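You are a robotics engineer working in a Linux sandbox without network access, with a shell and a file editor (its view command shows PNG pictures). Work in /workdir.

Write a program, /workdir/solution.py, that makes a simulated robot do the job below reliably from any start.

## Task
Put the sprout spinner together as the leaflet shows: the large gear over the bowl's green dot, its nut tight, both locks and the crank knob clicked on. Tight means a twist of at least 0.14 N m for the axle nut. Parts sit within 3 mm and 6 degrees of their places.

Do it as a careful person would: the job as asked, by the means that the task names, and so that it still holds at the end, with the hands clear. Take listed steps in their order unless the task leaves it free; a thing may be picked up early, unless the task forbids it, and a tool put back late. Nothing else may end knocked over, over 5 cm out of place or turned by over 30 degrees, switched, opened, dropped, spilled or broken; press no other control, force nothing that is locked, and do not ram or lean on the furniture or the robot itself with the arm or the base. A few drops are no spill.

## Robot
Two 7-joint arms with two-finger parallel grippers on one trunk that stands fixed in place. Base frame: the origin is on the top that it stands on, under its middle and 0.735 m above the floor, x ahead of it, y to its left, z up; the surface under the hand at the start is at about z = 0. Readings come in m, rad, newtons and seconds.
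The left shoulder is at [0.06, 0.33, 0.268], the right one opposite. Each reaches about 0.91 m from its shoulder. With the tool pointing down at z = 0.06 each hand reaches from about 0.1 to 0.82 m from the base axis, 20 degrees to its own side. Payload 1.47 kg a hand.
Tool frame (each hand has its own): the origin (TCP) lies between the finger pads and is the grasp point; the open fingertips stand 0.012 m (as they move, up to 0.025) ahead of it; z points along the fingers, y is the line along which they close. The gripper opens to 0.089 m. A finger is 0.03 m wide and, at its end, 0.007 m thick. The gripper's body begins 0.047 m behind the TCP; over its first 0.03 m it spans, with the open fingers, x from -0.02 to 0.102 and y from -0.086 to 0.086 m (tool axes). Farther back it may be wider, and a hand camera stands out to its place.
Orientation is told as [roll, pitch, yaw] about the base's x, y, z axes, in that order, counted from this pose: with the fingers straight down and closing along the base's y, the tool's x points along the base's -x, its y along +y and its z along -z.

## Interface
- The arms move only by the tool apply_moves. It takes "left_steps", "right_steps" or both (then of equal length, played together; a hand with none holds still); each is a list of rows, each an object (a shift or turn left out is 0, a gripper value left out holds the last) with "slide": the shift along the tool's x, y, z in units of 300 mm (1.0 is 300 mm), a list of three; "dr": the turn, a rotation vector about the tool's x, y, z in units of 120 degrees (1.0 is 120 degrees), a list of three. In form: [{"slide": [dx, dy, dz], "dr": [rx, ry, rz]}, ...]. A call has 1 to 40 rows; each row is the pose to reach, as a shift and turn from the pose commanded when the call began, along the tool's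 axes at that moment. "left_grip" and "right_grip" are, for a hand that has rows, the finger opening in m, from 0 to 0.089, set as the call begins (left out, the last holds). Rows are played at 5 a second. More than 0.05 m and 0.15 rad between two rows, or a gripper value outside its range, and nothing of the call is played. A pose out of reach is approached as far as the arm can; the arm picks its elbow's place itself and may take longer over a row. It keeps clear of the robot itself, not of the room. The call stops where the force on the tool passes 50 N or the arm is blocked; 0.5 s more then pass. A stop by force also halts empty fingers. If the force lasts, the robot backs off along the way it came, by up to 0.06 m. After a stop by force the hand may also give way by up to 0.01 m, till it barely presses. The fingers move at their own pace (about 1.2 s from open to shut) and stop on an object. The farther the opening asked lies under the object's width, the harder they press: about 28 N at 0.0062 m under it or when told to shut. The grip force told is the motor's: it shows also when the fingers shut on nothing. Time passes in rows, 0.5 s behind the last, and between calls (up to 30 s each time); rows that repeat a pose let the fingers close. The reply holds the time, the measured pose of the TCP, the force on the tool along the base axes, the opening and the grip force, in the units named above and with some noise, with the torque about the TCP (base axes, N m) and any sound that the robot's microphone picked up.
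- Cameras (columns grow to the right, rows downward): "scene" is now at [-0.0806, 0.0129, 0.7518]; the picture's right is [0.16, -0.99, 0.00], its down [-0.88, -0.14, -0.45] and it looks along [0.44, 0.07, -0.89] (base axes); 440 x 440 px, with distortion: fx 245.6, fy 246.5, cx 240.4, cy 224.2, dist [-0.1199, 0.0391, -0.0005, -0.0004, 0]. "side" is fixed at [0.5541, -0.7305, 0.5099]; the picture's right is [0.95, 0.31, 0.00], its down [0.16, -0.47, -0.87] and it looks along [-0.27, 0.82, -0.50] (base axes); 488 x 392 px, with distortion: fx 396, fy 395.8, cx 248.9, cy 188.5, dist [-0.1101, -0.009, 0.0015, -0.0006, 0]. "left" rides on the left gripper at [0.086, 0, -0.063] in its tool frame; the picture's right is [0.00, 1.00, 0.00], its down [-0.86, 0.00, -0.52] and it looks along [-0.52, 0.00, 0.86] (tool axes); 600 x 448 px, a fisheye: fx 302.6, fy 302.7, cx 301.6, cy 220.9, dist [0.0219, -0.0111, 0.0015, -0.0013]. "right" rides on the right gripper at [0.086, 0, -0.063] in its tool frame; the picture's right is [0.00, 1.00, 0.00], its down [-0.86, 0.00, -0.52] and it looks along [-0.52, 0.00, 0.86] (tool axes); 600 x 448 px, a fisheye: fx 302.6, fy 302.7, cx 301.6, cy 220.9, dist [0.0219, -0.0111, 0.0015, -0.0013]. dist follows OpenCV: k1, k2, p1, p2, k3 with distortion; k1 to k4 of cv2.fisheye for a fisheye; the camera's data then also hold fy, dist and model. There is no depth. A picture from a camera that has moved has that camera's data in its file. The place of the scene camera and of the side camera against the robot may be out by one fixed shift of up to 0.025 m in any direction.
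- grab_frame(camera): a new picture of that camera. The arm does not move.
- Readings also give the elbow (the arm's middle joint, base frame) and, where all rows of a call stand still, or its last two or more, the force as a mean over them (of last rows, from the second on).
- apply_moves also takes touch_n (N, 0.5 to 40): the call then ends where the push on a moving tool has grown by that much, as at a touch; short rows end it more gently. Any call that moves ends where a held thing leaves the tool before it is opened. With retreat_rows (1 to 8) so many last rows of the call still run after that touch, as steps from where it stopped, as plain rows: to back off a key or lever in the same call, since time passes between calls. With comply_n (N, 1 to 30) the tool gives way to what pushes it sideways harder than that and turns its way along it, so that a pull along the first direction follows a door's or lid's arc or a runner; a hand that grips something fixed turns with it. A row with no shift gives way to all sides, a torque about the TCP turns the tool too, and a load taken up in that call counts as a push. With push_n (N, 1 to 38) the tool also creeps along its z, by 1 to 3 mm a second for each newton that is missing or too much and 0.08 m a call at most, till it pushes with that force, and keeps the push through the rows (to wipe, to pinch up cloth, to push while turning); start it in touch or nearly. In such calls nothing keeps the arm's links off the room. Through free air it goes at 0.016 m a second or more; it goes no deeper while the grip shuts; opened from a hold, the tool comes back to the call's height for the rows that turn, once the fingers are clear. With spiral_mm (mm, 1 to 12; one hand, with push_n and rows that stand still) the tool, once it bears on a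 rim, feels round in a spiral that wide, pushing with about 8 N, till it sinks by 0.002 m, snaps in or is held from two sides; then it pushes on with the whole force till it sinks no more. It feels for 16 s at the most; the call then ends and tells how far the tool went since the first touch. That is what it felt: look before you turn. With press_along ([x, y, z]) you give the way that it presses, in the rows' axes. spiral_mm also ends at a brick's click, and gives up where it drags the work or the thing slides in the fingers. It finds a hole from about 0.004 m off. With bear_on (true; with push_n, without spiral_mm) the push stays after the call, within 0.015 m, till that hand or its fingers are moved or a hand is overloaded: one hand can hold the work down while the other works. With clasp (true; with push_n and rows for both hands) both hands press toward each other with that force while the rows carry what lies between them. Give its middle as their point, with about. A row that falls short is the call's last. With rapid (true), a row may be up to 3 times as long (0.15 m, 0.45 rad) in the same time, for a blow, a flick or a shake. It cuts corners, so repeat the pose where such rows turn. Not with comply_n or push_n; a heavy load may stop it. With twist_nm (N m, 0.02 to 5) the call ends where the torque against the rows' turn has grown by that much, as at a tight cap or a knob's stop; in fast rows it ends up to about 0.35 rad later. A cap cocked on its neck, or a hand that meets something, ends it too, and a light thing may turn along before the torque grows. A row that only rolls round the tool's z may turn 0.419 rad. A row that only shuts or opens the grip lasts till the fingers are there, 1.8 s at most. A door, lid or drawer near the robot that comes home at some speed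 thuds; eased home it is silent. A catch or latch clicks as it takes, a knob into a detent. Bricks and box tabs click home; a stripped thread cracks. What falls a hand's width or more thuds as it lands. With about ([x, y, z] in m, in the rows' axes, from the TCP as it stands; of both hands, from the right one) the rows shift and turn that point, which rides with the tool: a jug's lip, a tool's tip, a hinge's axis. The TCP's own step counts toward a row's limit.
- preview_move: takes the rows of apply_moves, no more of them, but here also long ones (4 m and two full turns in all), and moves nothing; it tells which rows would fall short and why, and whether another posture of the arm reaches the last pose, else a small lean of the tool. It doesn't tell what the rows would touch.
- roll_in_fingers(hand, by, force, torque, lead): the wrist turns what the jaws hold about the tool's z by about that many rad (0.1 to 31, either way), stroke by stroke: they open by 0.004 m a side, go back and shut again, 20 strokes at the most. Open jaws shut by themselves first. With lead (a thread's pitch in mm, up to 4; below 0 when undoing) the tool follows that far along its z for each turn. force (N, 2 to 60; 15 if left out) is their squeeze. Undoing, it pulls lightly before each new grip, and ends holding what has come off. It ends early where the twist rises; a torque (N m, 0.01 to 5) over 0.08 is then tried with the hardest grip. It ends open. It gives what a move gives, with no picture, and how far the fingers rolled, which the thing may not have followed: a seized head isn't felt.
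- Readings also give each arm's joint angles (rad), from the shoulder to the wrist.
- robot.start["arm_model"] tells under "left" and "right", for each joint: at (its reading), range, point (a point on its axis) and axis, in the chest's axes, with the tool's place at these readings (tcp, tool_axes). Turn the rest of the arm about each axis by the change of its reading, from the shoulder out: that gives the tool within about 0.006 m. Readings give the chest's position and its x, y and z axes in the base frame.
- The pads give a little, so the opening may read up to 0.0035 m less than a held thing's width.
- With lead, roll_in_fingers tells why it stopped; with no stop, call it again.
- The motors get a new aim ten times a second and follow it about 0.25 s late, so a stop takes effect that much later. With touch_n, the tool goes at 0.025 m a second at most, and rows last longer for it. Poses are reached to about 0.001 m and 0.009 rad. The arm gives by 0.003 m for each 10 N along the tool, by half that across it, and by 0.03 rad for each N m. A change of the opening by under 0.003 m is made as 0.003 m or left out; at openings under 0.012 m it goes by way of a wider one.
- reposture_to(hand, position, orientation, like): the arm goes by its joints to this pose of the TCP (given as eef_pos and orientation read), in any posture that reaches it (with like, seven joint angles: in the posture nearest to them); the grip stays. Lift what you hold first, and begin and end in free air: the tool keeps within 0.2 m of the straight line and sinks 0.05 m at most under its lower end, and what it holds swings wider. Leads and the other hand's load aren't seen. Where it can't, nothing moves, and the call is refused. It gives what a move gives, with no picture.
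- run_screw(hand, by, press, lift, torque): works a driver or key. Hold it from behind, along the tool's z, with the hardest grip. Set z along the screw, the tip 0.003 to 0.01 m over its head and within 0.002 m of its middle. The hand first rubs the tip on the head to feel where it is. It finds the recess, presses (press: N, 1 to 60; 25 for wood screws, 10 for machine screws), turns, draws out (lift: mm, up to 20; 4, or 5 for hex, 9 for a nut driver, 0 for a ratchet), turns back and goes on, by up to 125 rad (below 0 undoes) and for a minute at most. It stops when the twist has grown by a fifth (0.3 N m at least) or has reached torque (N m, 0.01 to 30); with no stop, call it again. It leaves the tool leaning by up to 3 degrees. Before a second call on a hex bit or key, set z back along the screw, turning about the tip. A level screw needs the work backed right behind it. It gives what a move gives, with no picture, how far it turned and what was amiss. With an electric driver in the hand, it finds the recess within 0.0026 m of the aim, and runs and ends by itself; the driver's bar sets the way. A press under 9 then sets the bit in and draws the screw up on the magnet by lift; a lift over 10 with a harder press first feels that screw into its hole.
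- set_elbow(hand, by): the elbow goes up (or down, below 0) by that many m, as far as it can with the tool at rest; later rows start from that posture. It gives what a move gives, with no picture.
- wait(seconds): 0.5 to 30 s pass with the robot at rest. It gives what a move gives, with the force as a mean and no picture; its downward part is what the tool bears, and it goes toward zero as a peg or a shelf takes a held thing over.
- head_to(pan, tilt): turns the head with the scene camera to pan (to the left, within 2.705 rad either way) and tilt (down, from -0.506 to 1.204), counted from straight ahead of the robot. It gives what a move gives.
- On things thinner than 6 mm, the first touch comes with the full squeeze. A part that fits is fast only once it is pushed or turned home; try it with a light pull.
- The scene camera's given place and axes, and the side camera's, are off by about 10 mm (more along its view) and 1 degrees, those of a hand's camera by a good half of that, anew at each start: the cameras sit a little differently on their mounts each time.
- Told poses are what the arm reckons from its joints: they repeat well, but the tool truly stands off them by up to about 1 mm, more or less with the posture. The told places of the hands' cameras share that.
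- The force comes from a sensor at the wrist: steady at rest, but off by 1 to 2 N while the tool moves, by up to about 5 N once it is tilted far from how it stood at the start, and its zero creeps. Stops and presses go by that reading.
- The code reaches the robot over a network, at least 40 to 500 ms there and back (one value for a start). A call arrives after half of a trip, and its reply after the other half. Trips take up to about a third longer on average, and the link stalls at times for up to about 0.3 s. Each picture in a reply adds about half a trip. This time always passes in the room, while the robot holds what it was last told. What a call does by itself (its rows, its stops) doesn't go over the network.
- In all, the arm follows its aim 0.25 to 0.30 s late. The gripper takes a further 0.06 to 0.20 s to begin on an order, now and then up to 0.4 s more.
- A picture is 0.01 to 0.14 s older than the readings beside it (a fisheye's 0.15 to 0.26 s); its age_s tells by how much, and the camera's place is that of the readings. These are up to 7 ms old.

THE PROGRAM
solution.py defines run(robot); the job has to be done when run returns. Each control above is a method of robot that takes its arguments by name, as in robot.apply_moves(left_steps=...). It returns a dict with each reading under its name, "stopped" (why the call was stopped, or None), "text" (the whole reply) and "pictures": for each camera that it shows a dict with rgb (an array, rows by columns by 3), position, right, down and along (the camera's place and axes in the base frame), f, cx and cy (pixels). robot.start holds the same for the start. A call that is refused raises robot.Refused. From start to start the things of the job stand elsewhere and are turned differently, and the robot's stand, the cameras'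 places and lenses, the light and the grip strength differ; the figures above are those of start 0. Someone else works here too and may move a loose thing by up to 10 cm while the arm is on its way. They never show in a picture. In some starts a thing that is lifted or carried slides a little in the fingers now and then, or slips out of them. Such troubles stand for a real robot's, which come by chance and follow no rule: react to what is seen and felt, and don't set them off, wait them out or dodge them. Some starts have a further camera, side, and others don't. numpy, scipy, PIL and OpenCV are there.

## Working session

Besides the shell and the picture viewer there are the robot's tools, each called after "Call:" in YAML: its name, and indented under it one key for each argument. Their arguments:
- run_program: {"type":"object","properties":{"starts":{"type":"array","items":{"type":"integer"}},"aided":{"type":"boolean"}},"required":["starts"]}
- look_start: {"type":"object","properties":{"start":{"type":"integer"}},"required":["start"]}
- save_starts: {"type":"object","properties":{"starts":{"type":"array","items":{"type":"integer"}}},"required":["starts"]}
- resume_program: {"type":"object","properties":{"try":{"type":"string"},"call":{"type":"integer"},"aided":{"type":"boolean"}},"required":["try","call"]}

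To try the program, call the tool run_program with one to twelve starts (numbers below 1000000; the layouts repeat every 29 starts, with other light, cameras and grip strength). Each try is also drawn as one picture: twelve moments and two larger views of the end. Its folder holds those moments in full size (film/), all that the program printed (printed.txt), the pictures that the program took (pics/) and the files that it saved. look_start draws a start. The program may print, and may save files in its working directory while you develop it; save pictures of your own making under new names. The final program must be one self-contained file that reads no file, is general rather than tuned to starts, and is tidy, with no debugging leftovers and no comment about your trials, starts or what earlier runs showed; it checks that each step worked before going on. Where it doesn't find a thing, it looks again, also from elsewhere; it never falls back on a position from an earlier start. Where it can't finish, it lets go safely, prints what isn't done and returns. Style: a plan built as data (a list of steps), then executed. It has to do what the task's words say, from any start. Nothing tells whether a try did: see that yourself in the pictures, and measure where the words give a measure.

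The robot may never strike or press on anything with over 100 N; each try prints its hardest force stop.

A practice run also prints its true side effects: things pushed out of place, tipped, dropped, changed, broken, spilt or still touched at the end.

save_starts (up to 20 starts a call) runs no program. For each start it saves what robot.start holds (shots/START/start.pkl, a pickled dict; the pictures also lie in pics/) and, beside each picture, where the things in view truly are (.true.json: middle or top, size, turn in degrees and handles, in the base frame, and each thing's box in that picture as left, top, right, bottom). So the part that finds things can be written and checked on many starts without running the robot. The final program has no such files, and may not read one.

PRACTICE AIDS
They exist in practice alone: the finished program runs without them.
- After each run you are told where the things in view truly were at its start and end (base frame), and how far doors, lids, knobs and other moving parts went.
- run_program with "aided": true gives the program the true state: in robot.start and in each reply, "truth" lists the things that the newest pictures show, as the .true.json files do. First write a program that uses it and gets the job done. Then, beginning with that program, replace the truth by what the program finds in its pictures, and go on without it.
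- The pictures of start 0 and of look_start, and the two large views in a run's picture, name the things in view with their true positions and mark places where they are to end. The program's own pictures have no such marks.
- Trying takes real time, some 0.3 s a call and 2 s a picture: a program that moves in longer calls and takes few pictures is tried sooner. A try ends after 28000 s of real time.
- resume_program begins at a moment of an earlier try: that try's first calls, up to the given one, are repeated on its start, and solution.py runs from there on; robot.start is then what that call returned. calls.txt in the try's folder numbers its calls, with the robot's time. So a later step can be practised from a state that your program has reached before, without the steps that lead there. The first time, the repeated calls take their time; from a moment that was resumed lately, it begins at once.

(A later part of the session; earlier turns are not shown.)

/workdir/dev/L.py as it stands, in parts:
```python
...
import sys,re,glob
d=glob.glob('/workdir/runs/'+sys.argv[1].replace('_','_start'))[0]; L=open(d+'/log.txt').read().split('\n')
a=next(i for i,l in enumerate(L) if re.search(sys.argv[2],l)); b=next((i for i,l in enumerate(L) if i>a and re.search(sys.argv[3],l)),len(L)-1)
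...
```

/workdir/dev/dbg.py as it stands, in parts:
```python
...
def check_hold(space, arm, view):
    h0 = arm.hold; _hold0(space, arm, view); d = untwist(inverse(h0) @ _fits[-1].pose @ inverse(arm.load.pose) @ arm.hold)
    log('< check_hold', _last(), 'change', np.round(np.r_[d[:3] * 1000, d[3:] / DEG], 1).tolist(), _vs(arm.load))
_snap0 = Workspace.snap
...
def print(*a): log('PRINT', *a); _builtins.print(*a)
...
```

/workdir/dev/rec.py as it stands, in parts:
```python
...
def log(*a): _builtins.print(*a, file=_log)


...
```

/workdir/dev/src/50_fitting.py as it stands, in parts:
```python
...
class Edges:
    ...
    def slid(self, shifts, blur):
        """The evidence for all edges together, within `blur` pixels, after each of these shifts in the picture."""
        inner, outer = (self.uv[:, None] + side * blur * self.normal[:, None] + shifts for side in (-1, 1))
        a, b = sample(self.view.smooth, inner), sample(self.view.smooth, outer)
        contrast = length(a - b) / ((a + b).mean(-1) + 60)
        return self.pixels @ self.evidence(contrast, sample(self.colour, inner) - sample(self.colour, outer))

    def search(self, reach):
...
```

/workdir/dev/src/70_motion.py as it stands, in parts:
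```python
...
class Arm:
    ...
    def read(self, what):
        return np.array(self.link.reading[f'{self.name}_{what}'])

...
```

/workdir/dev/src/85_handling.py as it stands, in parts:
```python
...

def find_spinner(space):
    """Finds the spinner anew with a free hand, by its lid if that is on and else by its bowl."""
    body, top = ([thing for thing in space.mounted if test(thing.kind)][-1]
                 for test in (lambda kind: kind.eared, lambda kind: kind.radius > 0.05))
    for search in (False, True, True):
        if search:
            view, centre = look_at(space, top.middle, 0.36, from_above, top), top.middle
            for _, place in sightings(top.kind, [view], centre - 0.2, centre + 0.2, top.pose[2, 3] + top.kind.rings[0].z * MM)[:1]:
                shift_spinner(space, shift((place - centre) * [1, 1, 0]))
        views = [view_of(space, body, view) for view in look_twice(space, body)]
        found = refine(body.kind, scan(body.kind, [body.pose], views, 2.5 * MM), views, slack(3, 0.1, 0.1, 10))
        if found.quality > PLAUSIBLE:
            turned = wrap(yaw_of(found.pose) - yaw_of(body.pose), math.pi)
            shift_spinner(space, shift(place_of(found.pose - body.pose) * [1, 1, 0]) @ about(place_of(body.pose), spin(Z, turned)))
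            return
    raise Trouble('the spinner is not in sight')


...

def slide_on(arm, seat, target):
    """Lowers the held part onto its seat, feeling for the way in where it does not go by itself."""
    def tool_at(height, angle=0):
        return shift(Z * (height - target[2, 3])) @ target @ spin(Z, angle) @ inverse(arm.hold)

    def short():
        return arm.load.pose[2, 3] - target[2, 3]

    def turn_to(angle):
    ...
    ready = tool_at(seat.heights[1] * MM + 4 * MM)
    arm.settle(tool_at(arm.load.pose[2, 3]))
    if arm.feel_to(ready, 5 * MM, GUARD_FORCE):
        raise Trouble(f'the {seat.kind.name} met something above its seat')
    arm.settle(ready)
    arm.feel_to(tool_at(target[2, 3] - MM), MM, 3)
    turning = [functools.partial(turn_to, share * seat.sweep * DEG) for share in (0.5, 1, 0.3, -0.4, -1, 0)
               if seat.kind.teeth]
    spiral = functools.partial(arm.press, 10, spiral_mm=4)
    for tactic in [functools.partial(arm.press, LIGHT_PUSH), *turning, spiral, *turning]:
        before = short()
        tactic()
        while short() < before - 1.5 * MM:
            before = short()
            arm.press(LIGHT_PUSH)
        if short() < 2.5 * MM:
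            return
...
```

View /workdir/runs/022_start0/film.png

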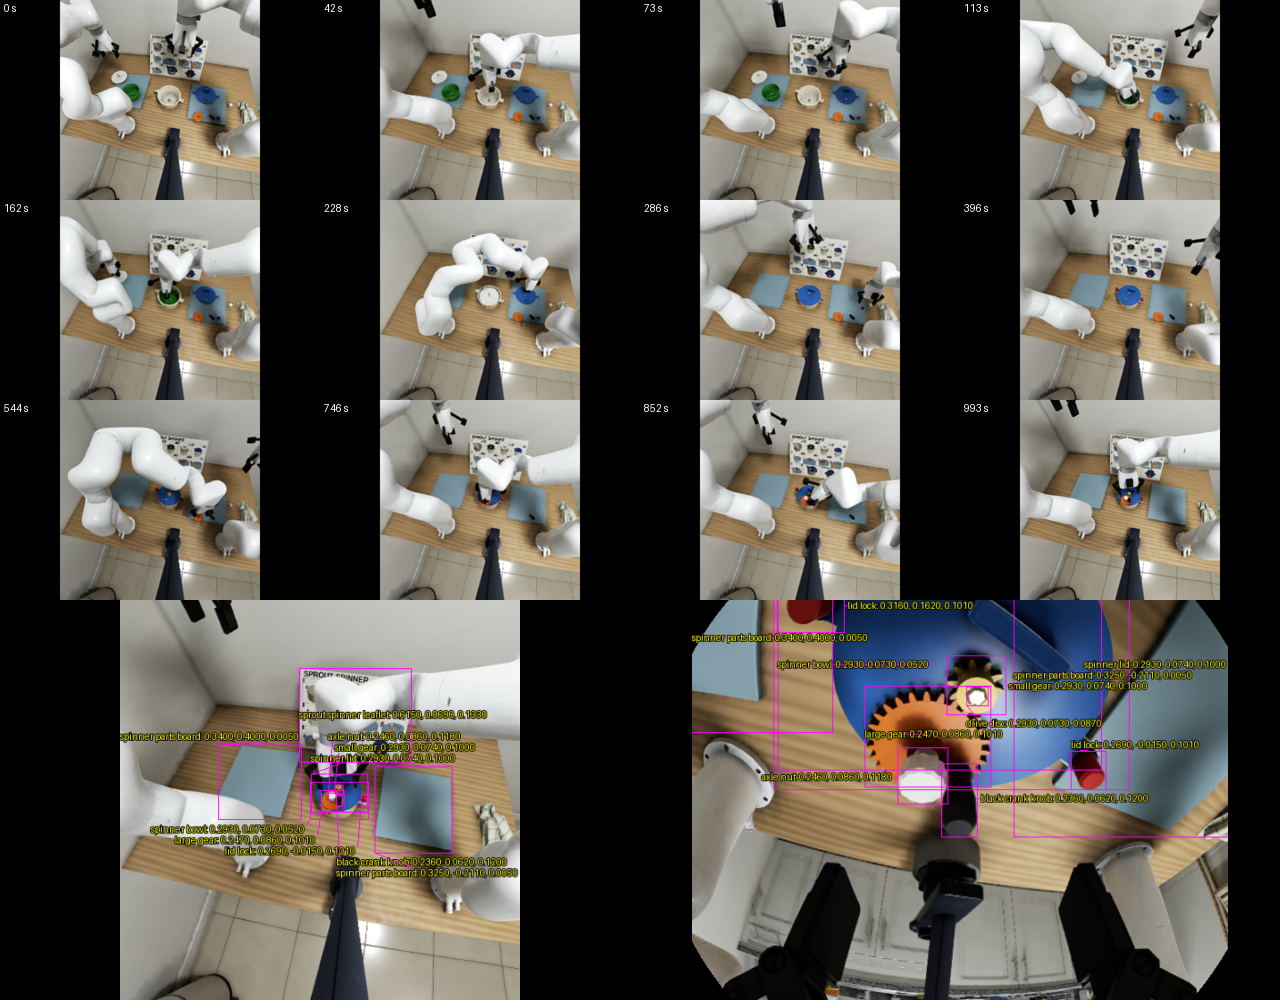

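```bash
cd /workdir/runs; cat > ../dev/U.py <<'E'
"""U.py batch [step...]: one line for each attempt at a step"""
import sys,re,glob
steps=[int(a) for a in sys.argv[2:]] or range(3,13)
runs=sorted(glob.glob('/workdir/runs/'+sys.argv[1].replace('_','_start')+('' if '_' in sys.argv[1] else '_*')),key=lambda d:int(d.split('start')[-1]))
def err(l):
    m=re.search(r'ERR\[(.*?)\]',l); return '('+' '.join(f'{float(x):.1f}' for x in m[1].split(','))+')' if m else ''
for st in steps:
    for d in runs:
        t=open(d+'/log.txt').read(); m=re.search(rf'=== STEP {st} (.*?) call \d+ t=(\d+)\n(.*?)=== (?:STEP|END).*?t=(\d+)',t,re.S)
        if not m: continue
        o=[]; first=True; cur=''
        for l in m[3].split('\n'):
            if l.startswith('> '): cur=l.split()[1] if l.split()[1] in('slide_on','inspect','pick_up','let_go','find_spinner') else cur; first=first or cur=='inspect' and l.startswith('> inspect')
            if l.startswith('< locate') and 'TROUBLE' not in l: o.append('L'+err(l))
            elif l.startswith('< next_move') and 'TROUBLE' not in l: o.append(re.sub(r' \[.*| SEAT','',l.split(' ',4)[4]).replace('right','R').replace('left','L'))
            elif l.startswith('< check_hold'): o.append('H'+re.search(r'q (\S+)',l)[1][1:]+'/'+re.search(r'seen (\S+)',l)[1][1:]+err(l))
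            elif l.startswith('< check_host'): o.append('S'+('' if 'True' in l else '!')+re.search(r'q (\S+)',l)[1][1:]+'/'+re.search(r'seen (\S+)',l)[1][1:]+err(l))
            elif l.startswith('< slide_on') and 'TROUBLE' not in l: o.append('on'+l.split('short')[1].replace(', ',' ').replace(' off ',''))
            elif 'spiral_mm' in l: o.append('SPIRAL')
            elif 'heard' in l: o.append(re.search(r'heard: ?(\w+)',l)[1]+'@'+(re.search(r"push_n': (\d+)",l) or [0,'?'])[1])
            elif l.startswith('   refine') and cur=='inspect' and first: o.append('I'+re.search(r'q (\S+)',l)[1][1:]+err(l)); first=False
            elif l.startswith('PRINT') and 'together' not in l: o.append('!!'+l.split(': ',1)[-1][:60])
            elif 'TROUBLE' in l and 'travel' in l: o.append('~'+l.split('TROUBLE')[1][:50])
        print(f"{m[1].split()[0 if st not in (6,7,10,12) else 2][:5]} {d.split('start')[-1]} {int(m[4])-int(m[2])}s",' '.join(o))
E
python ../dev/U.py 022 3 4 5 6 7
```

```text
baske 0 72s L(-0.0 -0.7 -0.0) L a7 u-1 d4.5 t7 H.63/.63(-0.2 -0.1 -1.2) S.63/.40(-0.3 0.7 -0.5) on -0.7[0.4 -0.3] I.52(-0.5 -0.3 -1.2)
baske 1 69s L(-0.9 -0.3 -0.0) L a7 u-1 d4.5 t7 H.55/.55(-0.3 1.0 -1.3) S.62/.37(-0.3 1.5 -0.5) on -0.9[0.6 -0.5] I.52(-0.3 0.2 -0.8)
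baske 3 77s L(-0.6 0.8 -0.0) R a7 u-1 d4.5 t7 H.46/.59(-1.3 0.4 -1.0) S.59/.47(-0.3 0.2 -0.5) on -1.7[0.1 -0.2] I.46(-0.2 0.1 -1.0)
baske 4 80s L(-0.3 -0.4 -0.0) R a8 u-1 d4.5 t7 H.48/.50(0.0 0.1 -0.5) S.64/.47(0.4 -0.4 -0.5) on -0.5[-0.3 0.4] I.52(0.6 -0.3 -0.9)
baske 7 89s L(4.7 1.8 -0.0) L a15 u-4 d3.5 t15 H.62/.64(0.8 0.7 0.2) S!.00/.00(0.0 1.0 -0.5) SPIRAL on -0.4[1.9 -0.3] I.56(0.2 0.4 -1.0)
baske 12 60s L(-0.1 1.1 -0.0) L a15 u-4 d3.5 t15 H.50/.62(0.3 1.8 -0.5) S.61/.30(0.2 2.0 -0.5) on -0.4[0.8 -0.6] I.52(-0.2 0.7 -0.8)
drive 0 59s L(0.2 -0.3 -0.0) L a0 u0 d11.5 t0 H.62/.82(-0.3 -0.4 -1.5) S.63/.46(0.1 -0.7 -0.5) on -1.0[0.2 -0.7] I.75(0.6 -0.7 -0.9)
drive 1 62s L(-0.3 1.1 -0.0) L a0 u-0 d11.5 t0 H.71/.84(0.7 0.6 -1.5) S.76/.43(0.5 0.9 -0.5) on -1.9[-0.0 -0.6] I.74(0.1 0.7 -1.1)
drive 3 80s L(0.7 1.1 -1.2) L a-7 u-0 d11.5 t3 H.50/.84(0.8 -0.0 -1.7) S.65/.50(1.5 -0.9 -0.5) on -1.3[0.6 -0.8] I.80(-0.5 -0.6 -1.3)
drive 4 69s L(-0.1 -0.4 -1.4) R a-30 u-0 d11.5 t31 H.40/.82(-0.2 -0.7 -0.7) S.45/.46(0.3 -0.4 -0.5) on -0.9[0.0 0.1] I.84(-0.1 -0.9 -1.2)
drive 7 57s L(0.7 -0.0 -0.0) L a0 u0 d11.5 t0 H.68/.83(1.2 0.2 -1.6) S.80/.44(1.3 0.2 -0.5) on -1.1[0.0 -0.2] I.73(1.1 -0.4 -0.7)
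drive 12 57s L(0.1 1.7 -0.0) L a-7 u0 d11.5 t7 H.42/.77(-0.9 1.5 -1.9) S.67/.50(-0.4 1.4 -0.5) on -1.6[0.9 -0.8] I.76(-0.0 0.4 -1.4)
lid 0 68s L(1.2 -0.0 0.5) L a-0 u-0 d11.0 t0 H.51/.72(0.2 -1.6 -0.8) S.70/.20(0.0 -0.4 -0.5) on 0.4[0.7 -0.1] I.60(-0.1 -1.0 -0.6)
lid 1 81s L(-0.0 -1.1 -0.5) R a0 u-0 d11.0 t6 H.45/.74(1.3 -1.5 0.3) S.73/.20(-0.2 -0.7 -0.5) SPIRAL on -0.3[5.6 -1.9] I.67(0.3 -0.3 -0.8)
lid 3 71s L(-0.6 1.6 0.5) R a-0 u0 d11.0 t0 H.36/.80(0.5 1.7 -0.4) S.56/.18(-0.2 0.6 -0.5) on 0.7[0.5 0.4] I.56(-1.0 0.9 -0.9)
lid 4 78s L(0.2 0.7 0.5) R a0 u-0 d11.0 t0 H.53/.70(0.3 -0.1 -0.6) S.74/.19(0.3 -0.2 -0.5) on 0.2[0.3 0.2] I.71(0.4 0.2 -0.6)
lid 7 161s L(-0.3 0.5 0.5) R a-0 u-0 d11.0 t0 H.34/.73(1.2 2.1 0.6) S!.69/.14(-0.1 0.9 -0.5) SPIRAL !!the lid stops 3 mm short of its seat H.44/.83(-1.2 0.1 -0.3) L(-0.6 0.7 0.5) R a0 u0 d11.0 t0 H.32/.75(1.0 -0.7 1.4) S.67/.19(-1.0 0.4 -0.5) on 2.2[0.8 0.1] I.64(-0.5 0.4 -0.7)
lid 12 69s L(0.5 -0.1 0.5) L a-0 u0 d11.0 t0 H.29/.75(1.4 1.7 2.0) S.65/.17(-0.4 1.6 -0.5) SPIRAL on 2.5[2.4 -0.8] I.59(0.1 1.6 -0.6)
first 0 72s L(0.0 0.5 -0.0) R a-15 u0 d2.5 t15 H.54/.49(0.4 0.8 -1.2) S.48/.48(0.4 1.0 0.0) SPIRAL on -2.7[0.9 -0.9] I.58(0.2 0.3 -1.6)
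first 1 76s L(0.4 -1.3 -0.0) R a-15 u0 d2.5 t15 H.00/.00(0.0 -0.6 -0.1) S.65/.55(-0.7 -0.6 0.1) on -0.4[0.3 0.5] snap@17 I.53(0.1 -0.7 -0.9)
first 3 108s L(-0.5 0.5 -0.0) R a-15 u-8 d-0.0 t15 !!the fingers did not shut on the lock as they should L(-0.5 0.8 -0.0) R a-0 u-0 d6.0 t0 H.54/.44(-1.4 1.0 -0.6) S.55/.53(-0.7 1.1 0.1) on -1.3[0.4 0.3] snap@17 I.51(-1.4 0.4 -0.4)
first 4 79s L(1.0 -0.2 -0.0) R a0 u-0 d6.0 t0 H.45/.47(-0.0 0.2 -0.9) S.63/.74(0.3 0.0 0.1) on -1.5[0.4 0.0] snap@21 pop@? I.65(0.6 -0.7 -1.2)
first 7 72s L(0.4 0.3 -0.0) R a-30 u10 d4.5 t30 H.60/.06(0.2 1.2 0.6) S.54/.72(-1.3 -0.1 0.1) on -0.3[0.7 -0.1] snap@16 I.60(0.5 -0.7 -0.1)
first 12 55s L(-1.2 0.2 -0.0) L a-0 u0 d6.0 t0 H.45/.48(1.8 -0.0 -1.9) S.55/.90(1.1 1.2 0.1) on -2.4[0.3 -0.1] snap@16 I.56(-0.5 0.2 0.7)
secon 0 68s L(-0.4 -1.2 -0.0) L a-30 u11 d2.5 t30 H.67/.54(-1.7 0.2 -0.7) S.58/.66(-1.7 -0.2 0.1) on -0.8[0.1 0.1] snap@16 I.60(-0.3 1.2 -0.6)
secon 1 75s L(-0.2 -1.0 -0.0) R a0 u-0 d6.0 t0 H.52/.31(-0.4 -0.3 -0.4) S.60/.78(-0.3 -0.8 0.2) on -0.4[0.5 1.0] snap@16 I.67(0.1 0.2 -1.2)
secon 3 77s L(-0.2 -0.9 0.0) L a-15 u-9 d-0.0 t15 H.52/.50(0.2 0.2 0.1) S.62/.44(-1.8 -0.8 0.1) on -0.7[0.4 -0.1] snap@16 I.50(-0.6 -0.0 -0.8)
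secon 4 40s L(0.4 -0.7 -0.0) R a-0 u-0 d6.0 t0 thud@? ~ the lock slipped out of the fingers
secon 7 77s L(-0.4 0.0 -0.0) L a-30 u10 d4.5 t30 H.55/.56(-0.1 0.3 -0.1) S.63/.31(-0.6 1.6 0.1) SPIRAL on -0.7[0.6 -1.4] snap@21 I.61(-0.9 0.6 -0.7)
secon 12 117s L(-1.3 0.3 0.0) L a-90 u11 d5.5 t0 RELAY90 H.51/.57(-0.2 0.1 -1.0) L(-0.7 -0.1 -0.0) L a75 u-8 d1.0 t15 H.45/.47(-0.5 -1.6 2.6) S.56/.76(-0.8 -2.6 0.1) SPIRAL on 0.7[0.2 1.1] I.57(-1.5 0.4 -0.2)
```

```bash
cd /workdir; wc -l dev/src/*.py; cat dev/src/00_head.py dev/src/70_motion.py
```

```text
   31 dev/src/00_head.py
  170 dev/src/10_geometry.py
  118 dev/src/20_kinematics.py
  141 dev/src/30_parts.py
  136 dev/src/40_views.py
  172 dev/src/50_fitting.py
  160 dev/src/55_finding.py
   64 dev/src/60_room.py
  324 dev/src/70_motion.py
  168 dev/src/75_grips.py
  238 dev/src/80_looking.py
  285 dev/src/85_handling.py
   59 dev/src/90_plan.py
 2066 total
"""Puts the sprout spinner together with two arms.

PLAN, at the end of this file, lists the leaflet's steps. For each step the robot finds the part in its hand
cameras, plans a grip that suits both the part's resting place and its seat (setting it down in between where
none does), fits the part by feel and then checks it. Lengths are in metres unless a table says millimetres.
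"""
import contextlib
import copy
import functools
import itertools
import math
import re
from dataclasses import dataclass, field

import cv2
import numpy as np
from scipy import ndimage
from scipy.linalg import block_diag
from scipy.spatial.transform import Rotation

MM = 0.001
DEG = math.pi / 180
X, Y, Z = np.eye(3)


class Trouble(Exception):
    """An action did not have the effect it should have."""


class Lost(Trouble):
    """A part is not where it was thought to be."""
# ---------------------------------------------------------------- moving the arms

ROW_STEP, ROW_SWING = 0.04, 0.11
GOOD_CLEARANCE, LEAST_CLEARANCE = 0.025, 0.01


def apart(a, b):
    """The least distance between two sets of balls."""
    between = length(a[..., :, None, :3] - b[..., None, :, :3]) - a[..., :, None, 3] - b[..., None, :, 3]
    return between.min((-1, -2))


def tightness(clearance, least, good):
    """A cost from 0 at a good clearance to 1 at the least that will do, and infinite below that."""
    return np.where(clearance < least, np.inf, ramp(clearance, good, least))


def screened(options, *tests):
    """The sum of the costs that the tests give, each test seeing only the options that are still possible."""
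    cost = np.zeros(len(options))
    for test in tests:
        possible = np.isfinite(cost)
        if possible.any():
            cost[possible] += test(options[possible])
    return cost


def joint_path(stops):
    return np.concatenate([np.linspace(a, b, math.ceil(abs(b - a).max() / 0.04), endpoint=False)
                           for a, b in zip(stops, stops[1:])] + [stops[-1:]])


class Link:
    """The robot's controls, its latest readings, and whether it has heard a click."""

    def __init__(self, robot):
        self.robot, self.reading, self.clicked = robot, robot.start, False

    def call(self, control, **arguments):
        try:
            reply = getattr(self.robot, control)(**arguments)
        except self.robot.Refused as refusal:
            raise Trouble(f'{control} was refused: {refusal}') from refusal
        if control != 'grab_frame':
            self.reading = reply
            self.clicked |= bool(re.search(r'heard:.*(snap|click)', reply['text']))
        return reply


class Arm:
    """One arm with its gripper and camera. `load` is the thing it holds and `hold` that thing's pose in the tool."""

    def __init__(self, name, link):
        start = link.reading
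        self.name, self.link = name, link
        self.chain = Chain(start['arm_model'][name], start['chest position'], start['chest axes'])
        self.base = self.chain.shoulder * [1, 1, 0]
        self.camera = Camera()
        self.lens = inverse(self.tool) @ told_frame(start['pictures'][name])
        self.load = self.hold = None
        self.force_at_rest = 0.0

    def read(self, what):
        return np.array(self.link.reading[f'{self.name}_{what}'])

    @property
    def q(self):
        return self.read('joint angles')

    @property
    def gap(self):
        return float(np.clip(self.read('finger_gap'), 0, WIDEST))

    @property
    def tool(self):
        return pose(Rotation.from_euler('xyz', self.read('orientation')).as_matrix() @ FINGERS_DOWN, self.read('eef_pos'))

    def hand(self):
        """Balls that fill the hand and what it holds, in the tool frame."""
        held = [moved_balls(self.hold, self.load.kind.skin[::3])] if self.load else []
        return np.concatenate([hand_balls(self.gap)] + held)

    def bulk(self, q):
        """A few balls that fill the whole arm and what it holds."""
        held = [[*carry(self.hold, self.load.kind.middle), self.load.kind.extent]] if self.load else []
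        return np.concatenate([*self.chain.balls(q), moved_balls(self.chain.forward(q), np.array([*HAND_BULK, *held]))], -2)

    def command(self, control, **arguments):
        reply = self.link.call(control, **arguments)
        if self.load:
            thing, thing.pose = self.load, self.tool @ self.hold
            if self.gap < thing.kind.band.width * MM - 5 * MM:
                self.load = None
                raise Lost(f'the {thing.kind.name} slipped out of the fingers')
        return reply

    def play(self, poses, grip=None, **options):
        """Takes the tool through the poses, a row for each."""
        if grip is not None:
            options[f'{self.name}_grip'] = float(grip)
        ways = [untwist(inverse(self.tool) @ T).round(6) for T in poses]
        rows = [{'slide': (way[:3] / 0.3).tolist(), 'dr': (way[3:] / (120 * DEG)).tolist()} for way in ways]
        return self.command('apply_moves', **{f'{self.name}_steps': rows}, **options)

    def go(self, target, step=ROW_STEP, swing=ROW_SWING, rest=1, **options):
        """Moves the tool in a straight line. The elbow drifts meanwhile, so this is for short ways."""
        return self.play(line(self.tool, target, step, swing) + [target] * rest, **options)

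    def settle(self, target):
        """Takes up what the tool is still off a pose, and notes the force reading in free air."""
        for _ in range(2):
            if self.miss(target) > 0.6 * MM:
                self.go(target)
        self.force_at_rest = self.read('contact_force')[2]

    def feel_to(self, target, step, force):
        """Moves straight to a pose in rows of a given length, and tells whether a touch ended the move."""
        poses = line(self.tool, target, step, 0.02) + [target]
        return any(self.play(poses[i:i + 40], touch_n=force)['stopped'] for i in range(0, len(poses), 40))

    def press(self, force, poses=None, **options):
        """Pushes downward with a force, on the spot or while going through some poses."""
        return self.play(poses or [self.tool] * 6, push_n=float(np.clip(force + self.force_at_rest, 1, 38)),
                         press_along=(-self.tool[2, :3]).tolist(), **options)

    def swing_to(self, q, target):
        """Moves the joints evenly to a posture, in legs along which the tool stays near the straight line."""
        tcp = place_of(self.chain.forward(np.linspace(self.q, q, 9)))
        if length(tcp - np.linspace(tcp[0], tcp[-1], 9)).max() > 0.12 or min(tcp[[0, -1], 2]) - tcp[:, 2].min() > 0.03:
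            halfway = (self.q + q) / 2
            self.swing_to(halfway, self.chain.forward(halfway))
            return self.swing_to(q, target)
        reply = self.command('reposture_to', hand=self.name, position=place_of(target).tolist(),
                             orientation=euler_angles(target[:3, :3] @ FINGERS_DOWN), like=q.tolist())
        if reply['stopped'] or self.miss(target) > 8 * MM:
            raise Trouble(f'the {self.name} arm was stopped on its way: {reply["stopped"]}')

    def follow(self, stops, target=None):
        for q in stops[1:-1]:
            if min(abs(q - self.q).max(), abs(q - stops[-1]).max()) > 0.03:
                self.swing_to(q, self.chain.forward(q))
        self.swing_to(stops[-1], self.chain.forward(stops[-1]) if target is None else target)

    def miss(self, target):
        """How far the tool stands off a pose, a turn counting by what it does 0.05 m away."""
        way = untwist(inverse(self.tool) @ target)
        return length(way[:3]) + 0.05 * length(way[3:])

    def set_fingers(self, gap):
        return self.play([self.tool], grip=gap)

    def facing(self, target, distance, azimuth, pitch):
        """The tool poses that put the target in the middle of the hand camera's picture."""
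        R = turn(Z, azimuth) @ turn(Y, pitch) @ FINGERS_DOWN
        return pose(R, target - R @ carry(self.lens, distance * Z)).reshape(-1, 4, 4)

    def raised(self, q, height):
        tool = self.chain.forward(q)
        above = q if tool[2, 3] >= height else self.chain.posture(shift(Z * (height - tool[2, 3])) @ tool)
        return above if above is not None and abs(above - q).max() < 1.5 else None

    def resting(self, azimuth, radius, height, like):
        """A posture with the fingers down and the last joint as in `like`."""
        q = self.chain.posture(pose(turn(Z, math.pi) @ FINGERS_DOWN, self.base + radius * X + height * Z))
        return np.r_[q[0] + azimuth * self.chain.axis[0, 2], q[1:6], like[6]]

    def routes(self, goal):
        """Lists of postures that lead to the goal, the plainest first."""
        start, middle = self.q, (self.q + goal) / 2
        ends = [angle_about(Z, X, place_of(self.chain.forward(q)) - self.base) for q in (start, goal)]
        detours = [[]] + [[self.resting(np.mean(ends), *via, middle)] for via in ((0.42, 0.3), (0.32, 0.36))]
        detours += [[self.resting(azimuth, *via, q) for azimuth, q in zip(ends, (start, goal))]
                    for via in ((0.42, 0.3), (0.55, 0.33), (0.3, 0.3))]
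        for detour in detours:
            for leave, arrive in ((0, 0), (0.18, 0), (0, 0.18), (0.18, 0.18), (0.25, 0.25), (0.33, 0.33)):
                stops = [start, self.raised(start, leave), *detour, self.raised(goal, arrive), goal]
                if all(q is not None for q in stops):
                    yield stops


class Workspace:
    """Both arms and all that they must keep clear of."""

    def __init__(self, robot):
        self.link = Link(robot)
        self.arms = [Arm(name, self.link) for name in ('left', 'right')]
        self.fixtures = [Thing(POLE, pose())] + [Thing(FLANGE, shift(arm.base)) for arm in self.arms]
        self.columns = np.concatenate([arm.chain.column for arm in self.arms])
        self.boards, self.parts, self.room = [], [], None
        self.mounted, self.overview, self.setbacks, self.empty_places = [], [], [], []
        self.start_balls, self.dice = self.robot_balls(), np.random.default_rng(0)

    @property
    def loose(self):
        return [thing for thing in self.parts if thing not in self.mounted]

    def mounted_part(self, kind):
        return next(thing for thing in self.mounted if thing.kind is kind)

    def other(self, arm):
        return self.arms[arm is self.arms[0]]

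    def robot_balls(self):
        return np.concatenate([self.columns, POLE_BALLS] + [group for arm in self.arms for group in (
            [[*arm.base, 0.06]], *arm.chain.balls(arm.q), moved_balls(arm.tool, hand_balls(arm.gap)))])

    def clearance(self, balls, ignore=(), far=FAR):
        """How far sets of balls stay from the table and all that stands on it, up to `far`."""
        points, radii = balls[..., :3].reshape(-1, 3), balls[..., 3].ravel()
        distance, reach = np.minimum(points[:, 2], self.room.distance(points)), radii.max() + far
        low, high = points.min(0) - reach, points.max(0) + reach
        for thing in self.fixtures + self.boards + self.parts:
            lowest, highest = thing.box
            if thing not in ignore and (lowest < high).all() and (highest > low).all():
                near = np.flatnonzero(points[:, 2] - radii < highest[2] + far)
                near = near[length(points[near] - np.clip(points[near], lowest, highest)) < radii[near] + far]
                distance[near] = np.minimum(distance[near], thing.kind.distance(carry(inverse(thing.pose), points[near])))
        return np.minimum((distance - radii).reshape(balls.shape[:-1]).min(-1), far)

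    def arm_clearance(self, arm, q, gap):
        """How far an arm stays from the room, from both columns and from itself."""
        inner, outer = arm.chain.balls(q)
        hand = moved_balls(arm.chain.forward(q), hand_balls(gap)[::2])
        other = self.other(arm).chain
        shoulder = np.r_[other.column, [[*other.shoulder, 0.08]]]
        return np.min([self.clearance(outer, [arm.load]), apart(outer, shoulder), apart(hand, shoulder),
                       apart(hand, arm.chain.column), apart(hand, inner)], 0)

    def posture_clearance(self, arm, q):
        hand = moved_balls(arm.chain.forward(q), arm.hand())
        return np.minimum(self.clearance(hand, [arm.load]), self.arm_clearance(arm, q, arm.gap))

    def route_clearance(self, arm, stops, avoid=None):
        """The least clearance along a route, leaving aside the stretches that just lead out of a tight end."""
        path = joint_path(stops)
        clearance = self.posture_clearance(arm, path)
        if avoid is not None:
            clearance = np.minimum(clearance, apart(arm.bulk(path), avoid))
        tcp = place_of(arm.chain.forward(path))
        eased = np.min([clearance[end] - 2 * MM + 0.15 * length(tcp - tcp[end]) for end in (0, -1)], 0)
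        return clearance[clearance < eased].min(initial=FAR)

    def free_routes(self, arm, goal, avoid=None):
        """The plain routes with good clearance, then those with just enough, and then roundabout ones."""
        tight = []
        for stops in arm.routes(goal):
            clearance = self.route_clearance(arm, stops, avoid)
            if clearance > GOOD_CLEARANCE:
                yield stops
            elif clearance > LEAST_CLEARANCE:
                tight.append((-clearance, len(tight), stops))
        yield from (stops for _, _, stops in sorted(tight))
        detours = [[arm.q, *vias, goal] for vias in itertools.product(*(self.ways_out(arm, q, avoid) for q in (arm.q, goal)))]
        for stops in sorted(detours, key=lambda stops: abs(np.diff(stops, axis=0)).max(1).sum())[:80]:
            if self.route_clearance(arm, stops, avoid) > LEAST_CLEARANCE:
                yield stops

    def ways_out(self, arm, end, avoid):
        """Some roomy postures, picked at random, to which there is a free way from a given one."""
        spread = np.linspace(0.15, 1.2, 300)[:, None] * [1, 1, 0, 1, 1, 1, 0.5]
        q = end + spread * self.dice.normal(size=spread.shape)
        q = q[np.isfinite(arm.chain.strain(q))]
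        q = q[self.posture_clearance(arm, q) > 0.045]
        return [via for via in q[::1 + len(q) // 40] if self.route_clearance(arm, [end, via], avoid) > LEAST_CLEARANCE]

    def make_way(self, idle, swept):
        """Parks the idle arm where the working one, sweeping through these balls, will not come."""
        if apart(idle.bulk(idle.q), swept) > 0.04:
            return True
        working, side = self.other(idle), np.sign(idle.base[1])
        spots = np.array([idle.resting(side * azimuth * DEG, radius, height, idle.q) for azimuth in range(-30, 110, 15)
                          for radius, height in ((0.3, 0.36), (0.42, 0.36), (0.3, 0.55))])
        room = apart(idle.bulk(spots), swept)
        merit = np.minimum(room, 0.2) - 0.04 * abs(spots - idle.q).max(1)
        good = np.flatnonzero((room > 0.025) & (self.posture_clearance(idle, spots) > GOOD_CLEARANCE))
        for q in spots[good[np.argsort(-merit[good])][:4]]:
            for stops in self.free_routes(idle, q, working.bulk(working.q)):
                idle.follow(stops)
                return True
        return False

    def travel(self, arm, target, then=()):
        """Takes an arm to a tool pose, with room to go on to the poses `then`. A pose that it fails at is remembered."""
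        self.setbacks.append((arm, target))
        goal, *onward = arm.chain.postures(np.array([target, *then]))
        if not np.isfinite([goal, *onward]).all():
            raise Trouble(f'the {arm.name} arm does not reach there')
        for stops in itertools.islice(self.free_routes(arm, goal), 4):
            swept = arm.bulk(np.array([*joint_path(stops)[::3], goal, *onward])).reshape(-1, 4)
            if self.make_way(self.other(arm), swept):
                arm.follow(stops, target)
                self.setbacks.pop()
                return
        raise Trouble(f'the {arm.name} arm has no free way')

    def misgivings(self, arm, tools):
        """A cost for tool poses that resemble those at which the arm has failed."""
        cost = np.zeros(len(tools))
        for _, failed in filter(lambda setback: setback[0] is arm, self.setbacks):
            cost += 3 * np.exp(-(length(place_of(tools - failed)) / 0.1) ** 2 - ((tools - failed)[:, :3, :3] ** 2).sum((1, 2)))
        return cost

    def effort(self, arm, tools):
        """A cost for bringing the arm to each of these tool poses; infinite where it cannot be there."""
        def posture_cost(q):
            return 0.25 * abs(q - arm.q).max(1) + 2 * tightness(self.posture_clearance(arm, q), LEAST_CLEARANCE, 0.04)

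        return screened(arm.chain.postures(tools), arm.chain.strain, posture_cost)

    def reach_best(self, options, then=lambda tool: []):
        """Takes an arm to the cheapest that it can get to of some tool poses, given as (arm, poses, costs)."""
        choices = [(arm, tools, costs + self.effort(arm, tools)) for arm, tools, costs in options]
        for _ in range(4):
            ranked = [(arm, tools, costs + self.misgivings(arm, tools)) for arm, tools, costs in choices]
            arm, tools, costs = min(ranked, key=lambda choice: choice[2].min())
            if np.isfinite(costs.min()):
                with contextlib.suppress(Trouble):
                    self.travel(arm, tools[costs.argmin()], then(tools[costs.argmin()]))
                    return arm
        raise Trouble('no arm gets to where it is needed')

    def snap(self, arm):
        picture = self.link.call('grab_frame', camera=arm.name)['pictures'][arm.name]
        return View(picture, arm.camera, self.robot_balls())
```

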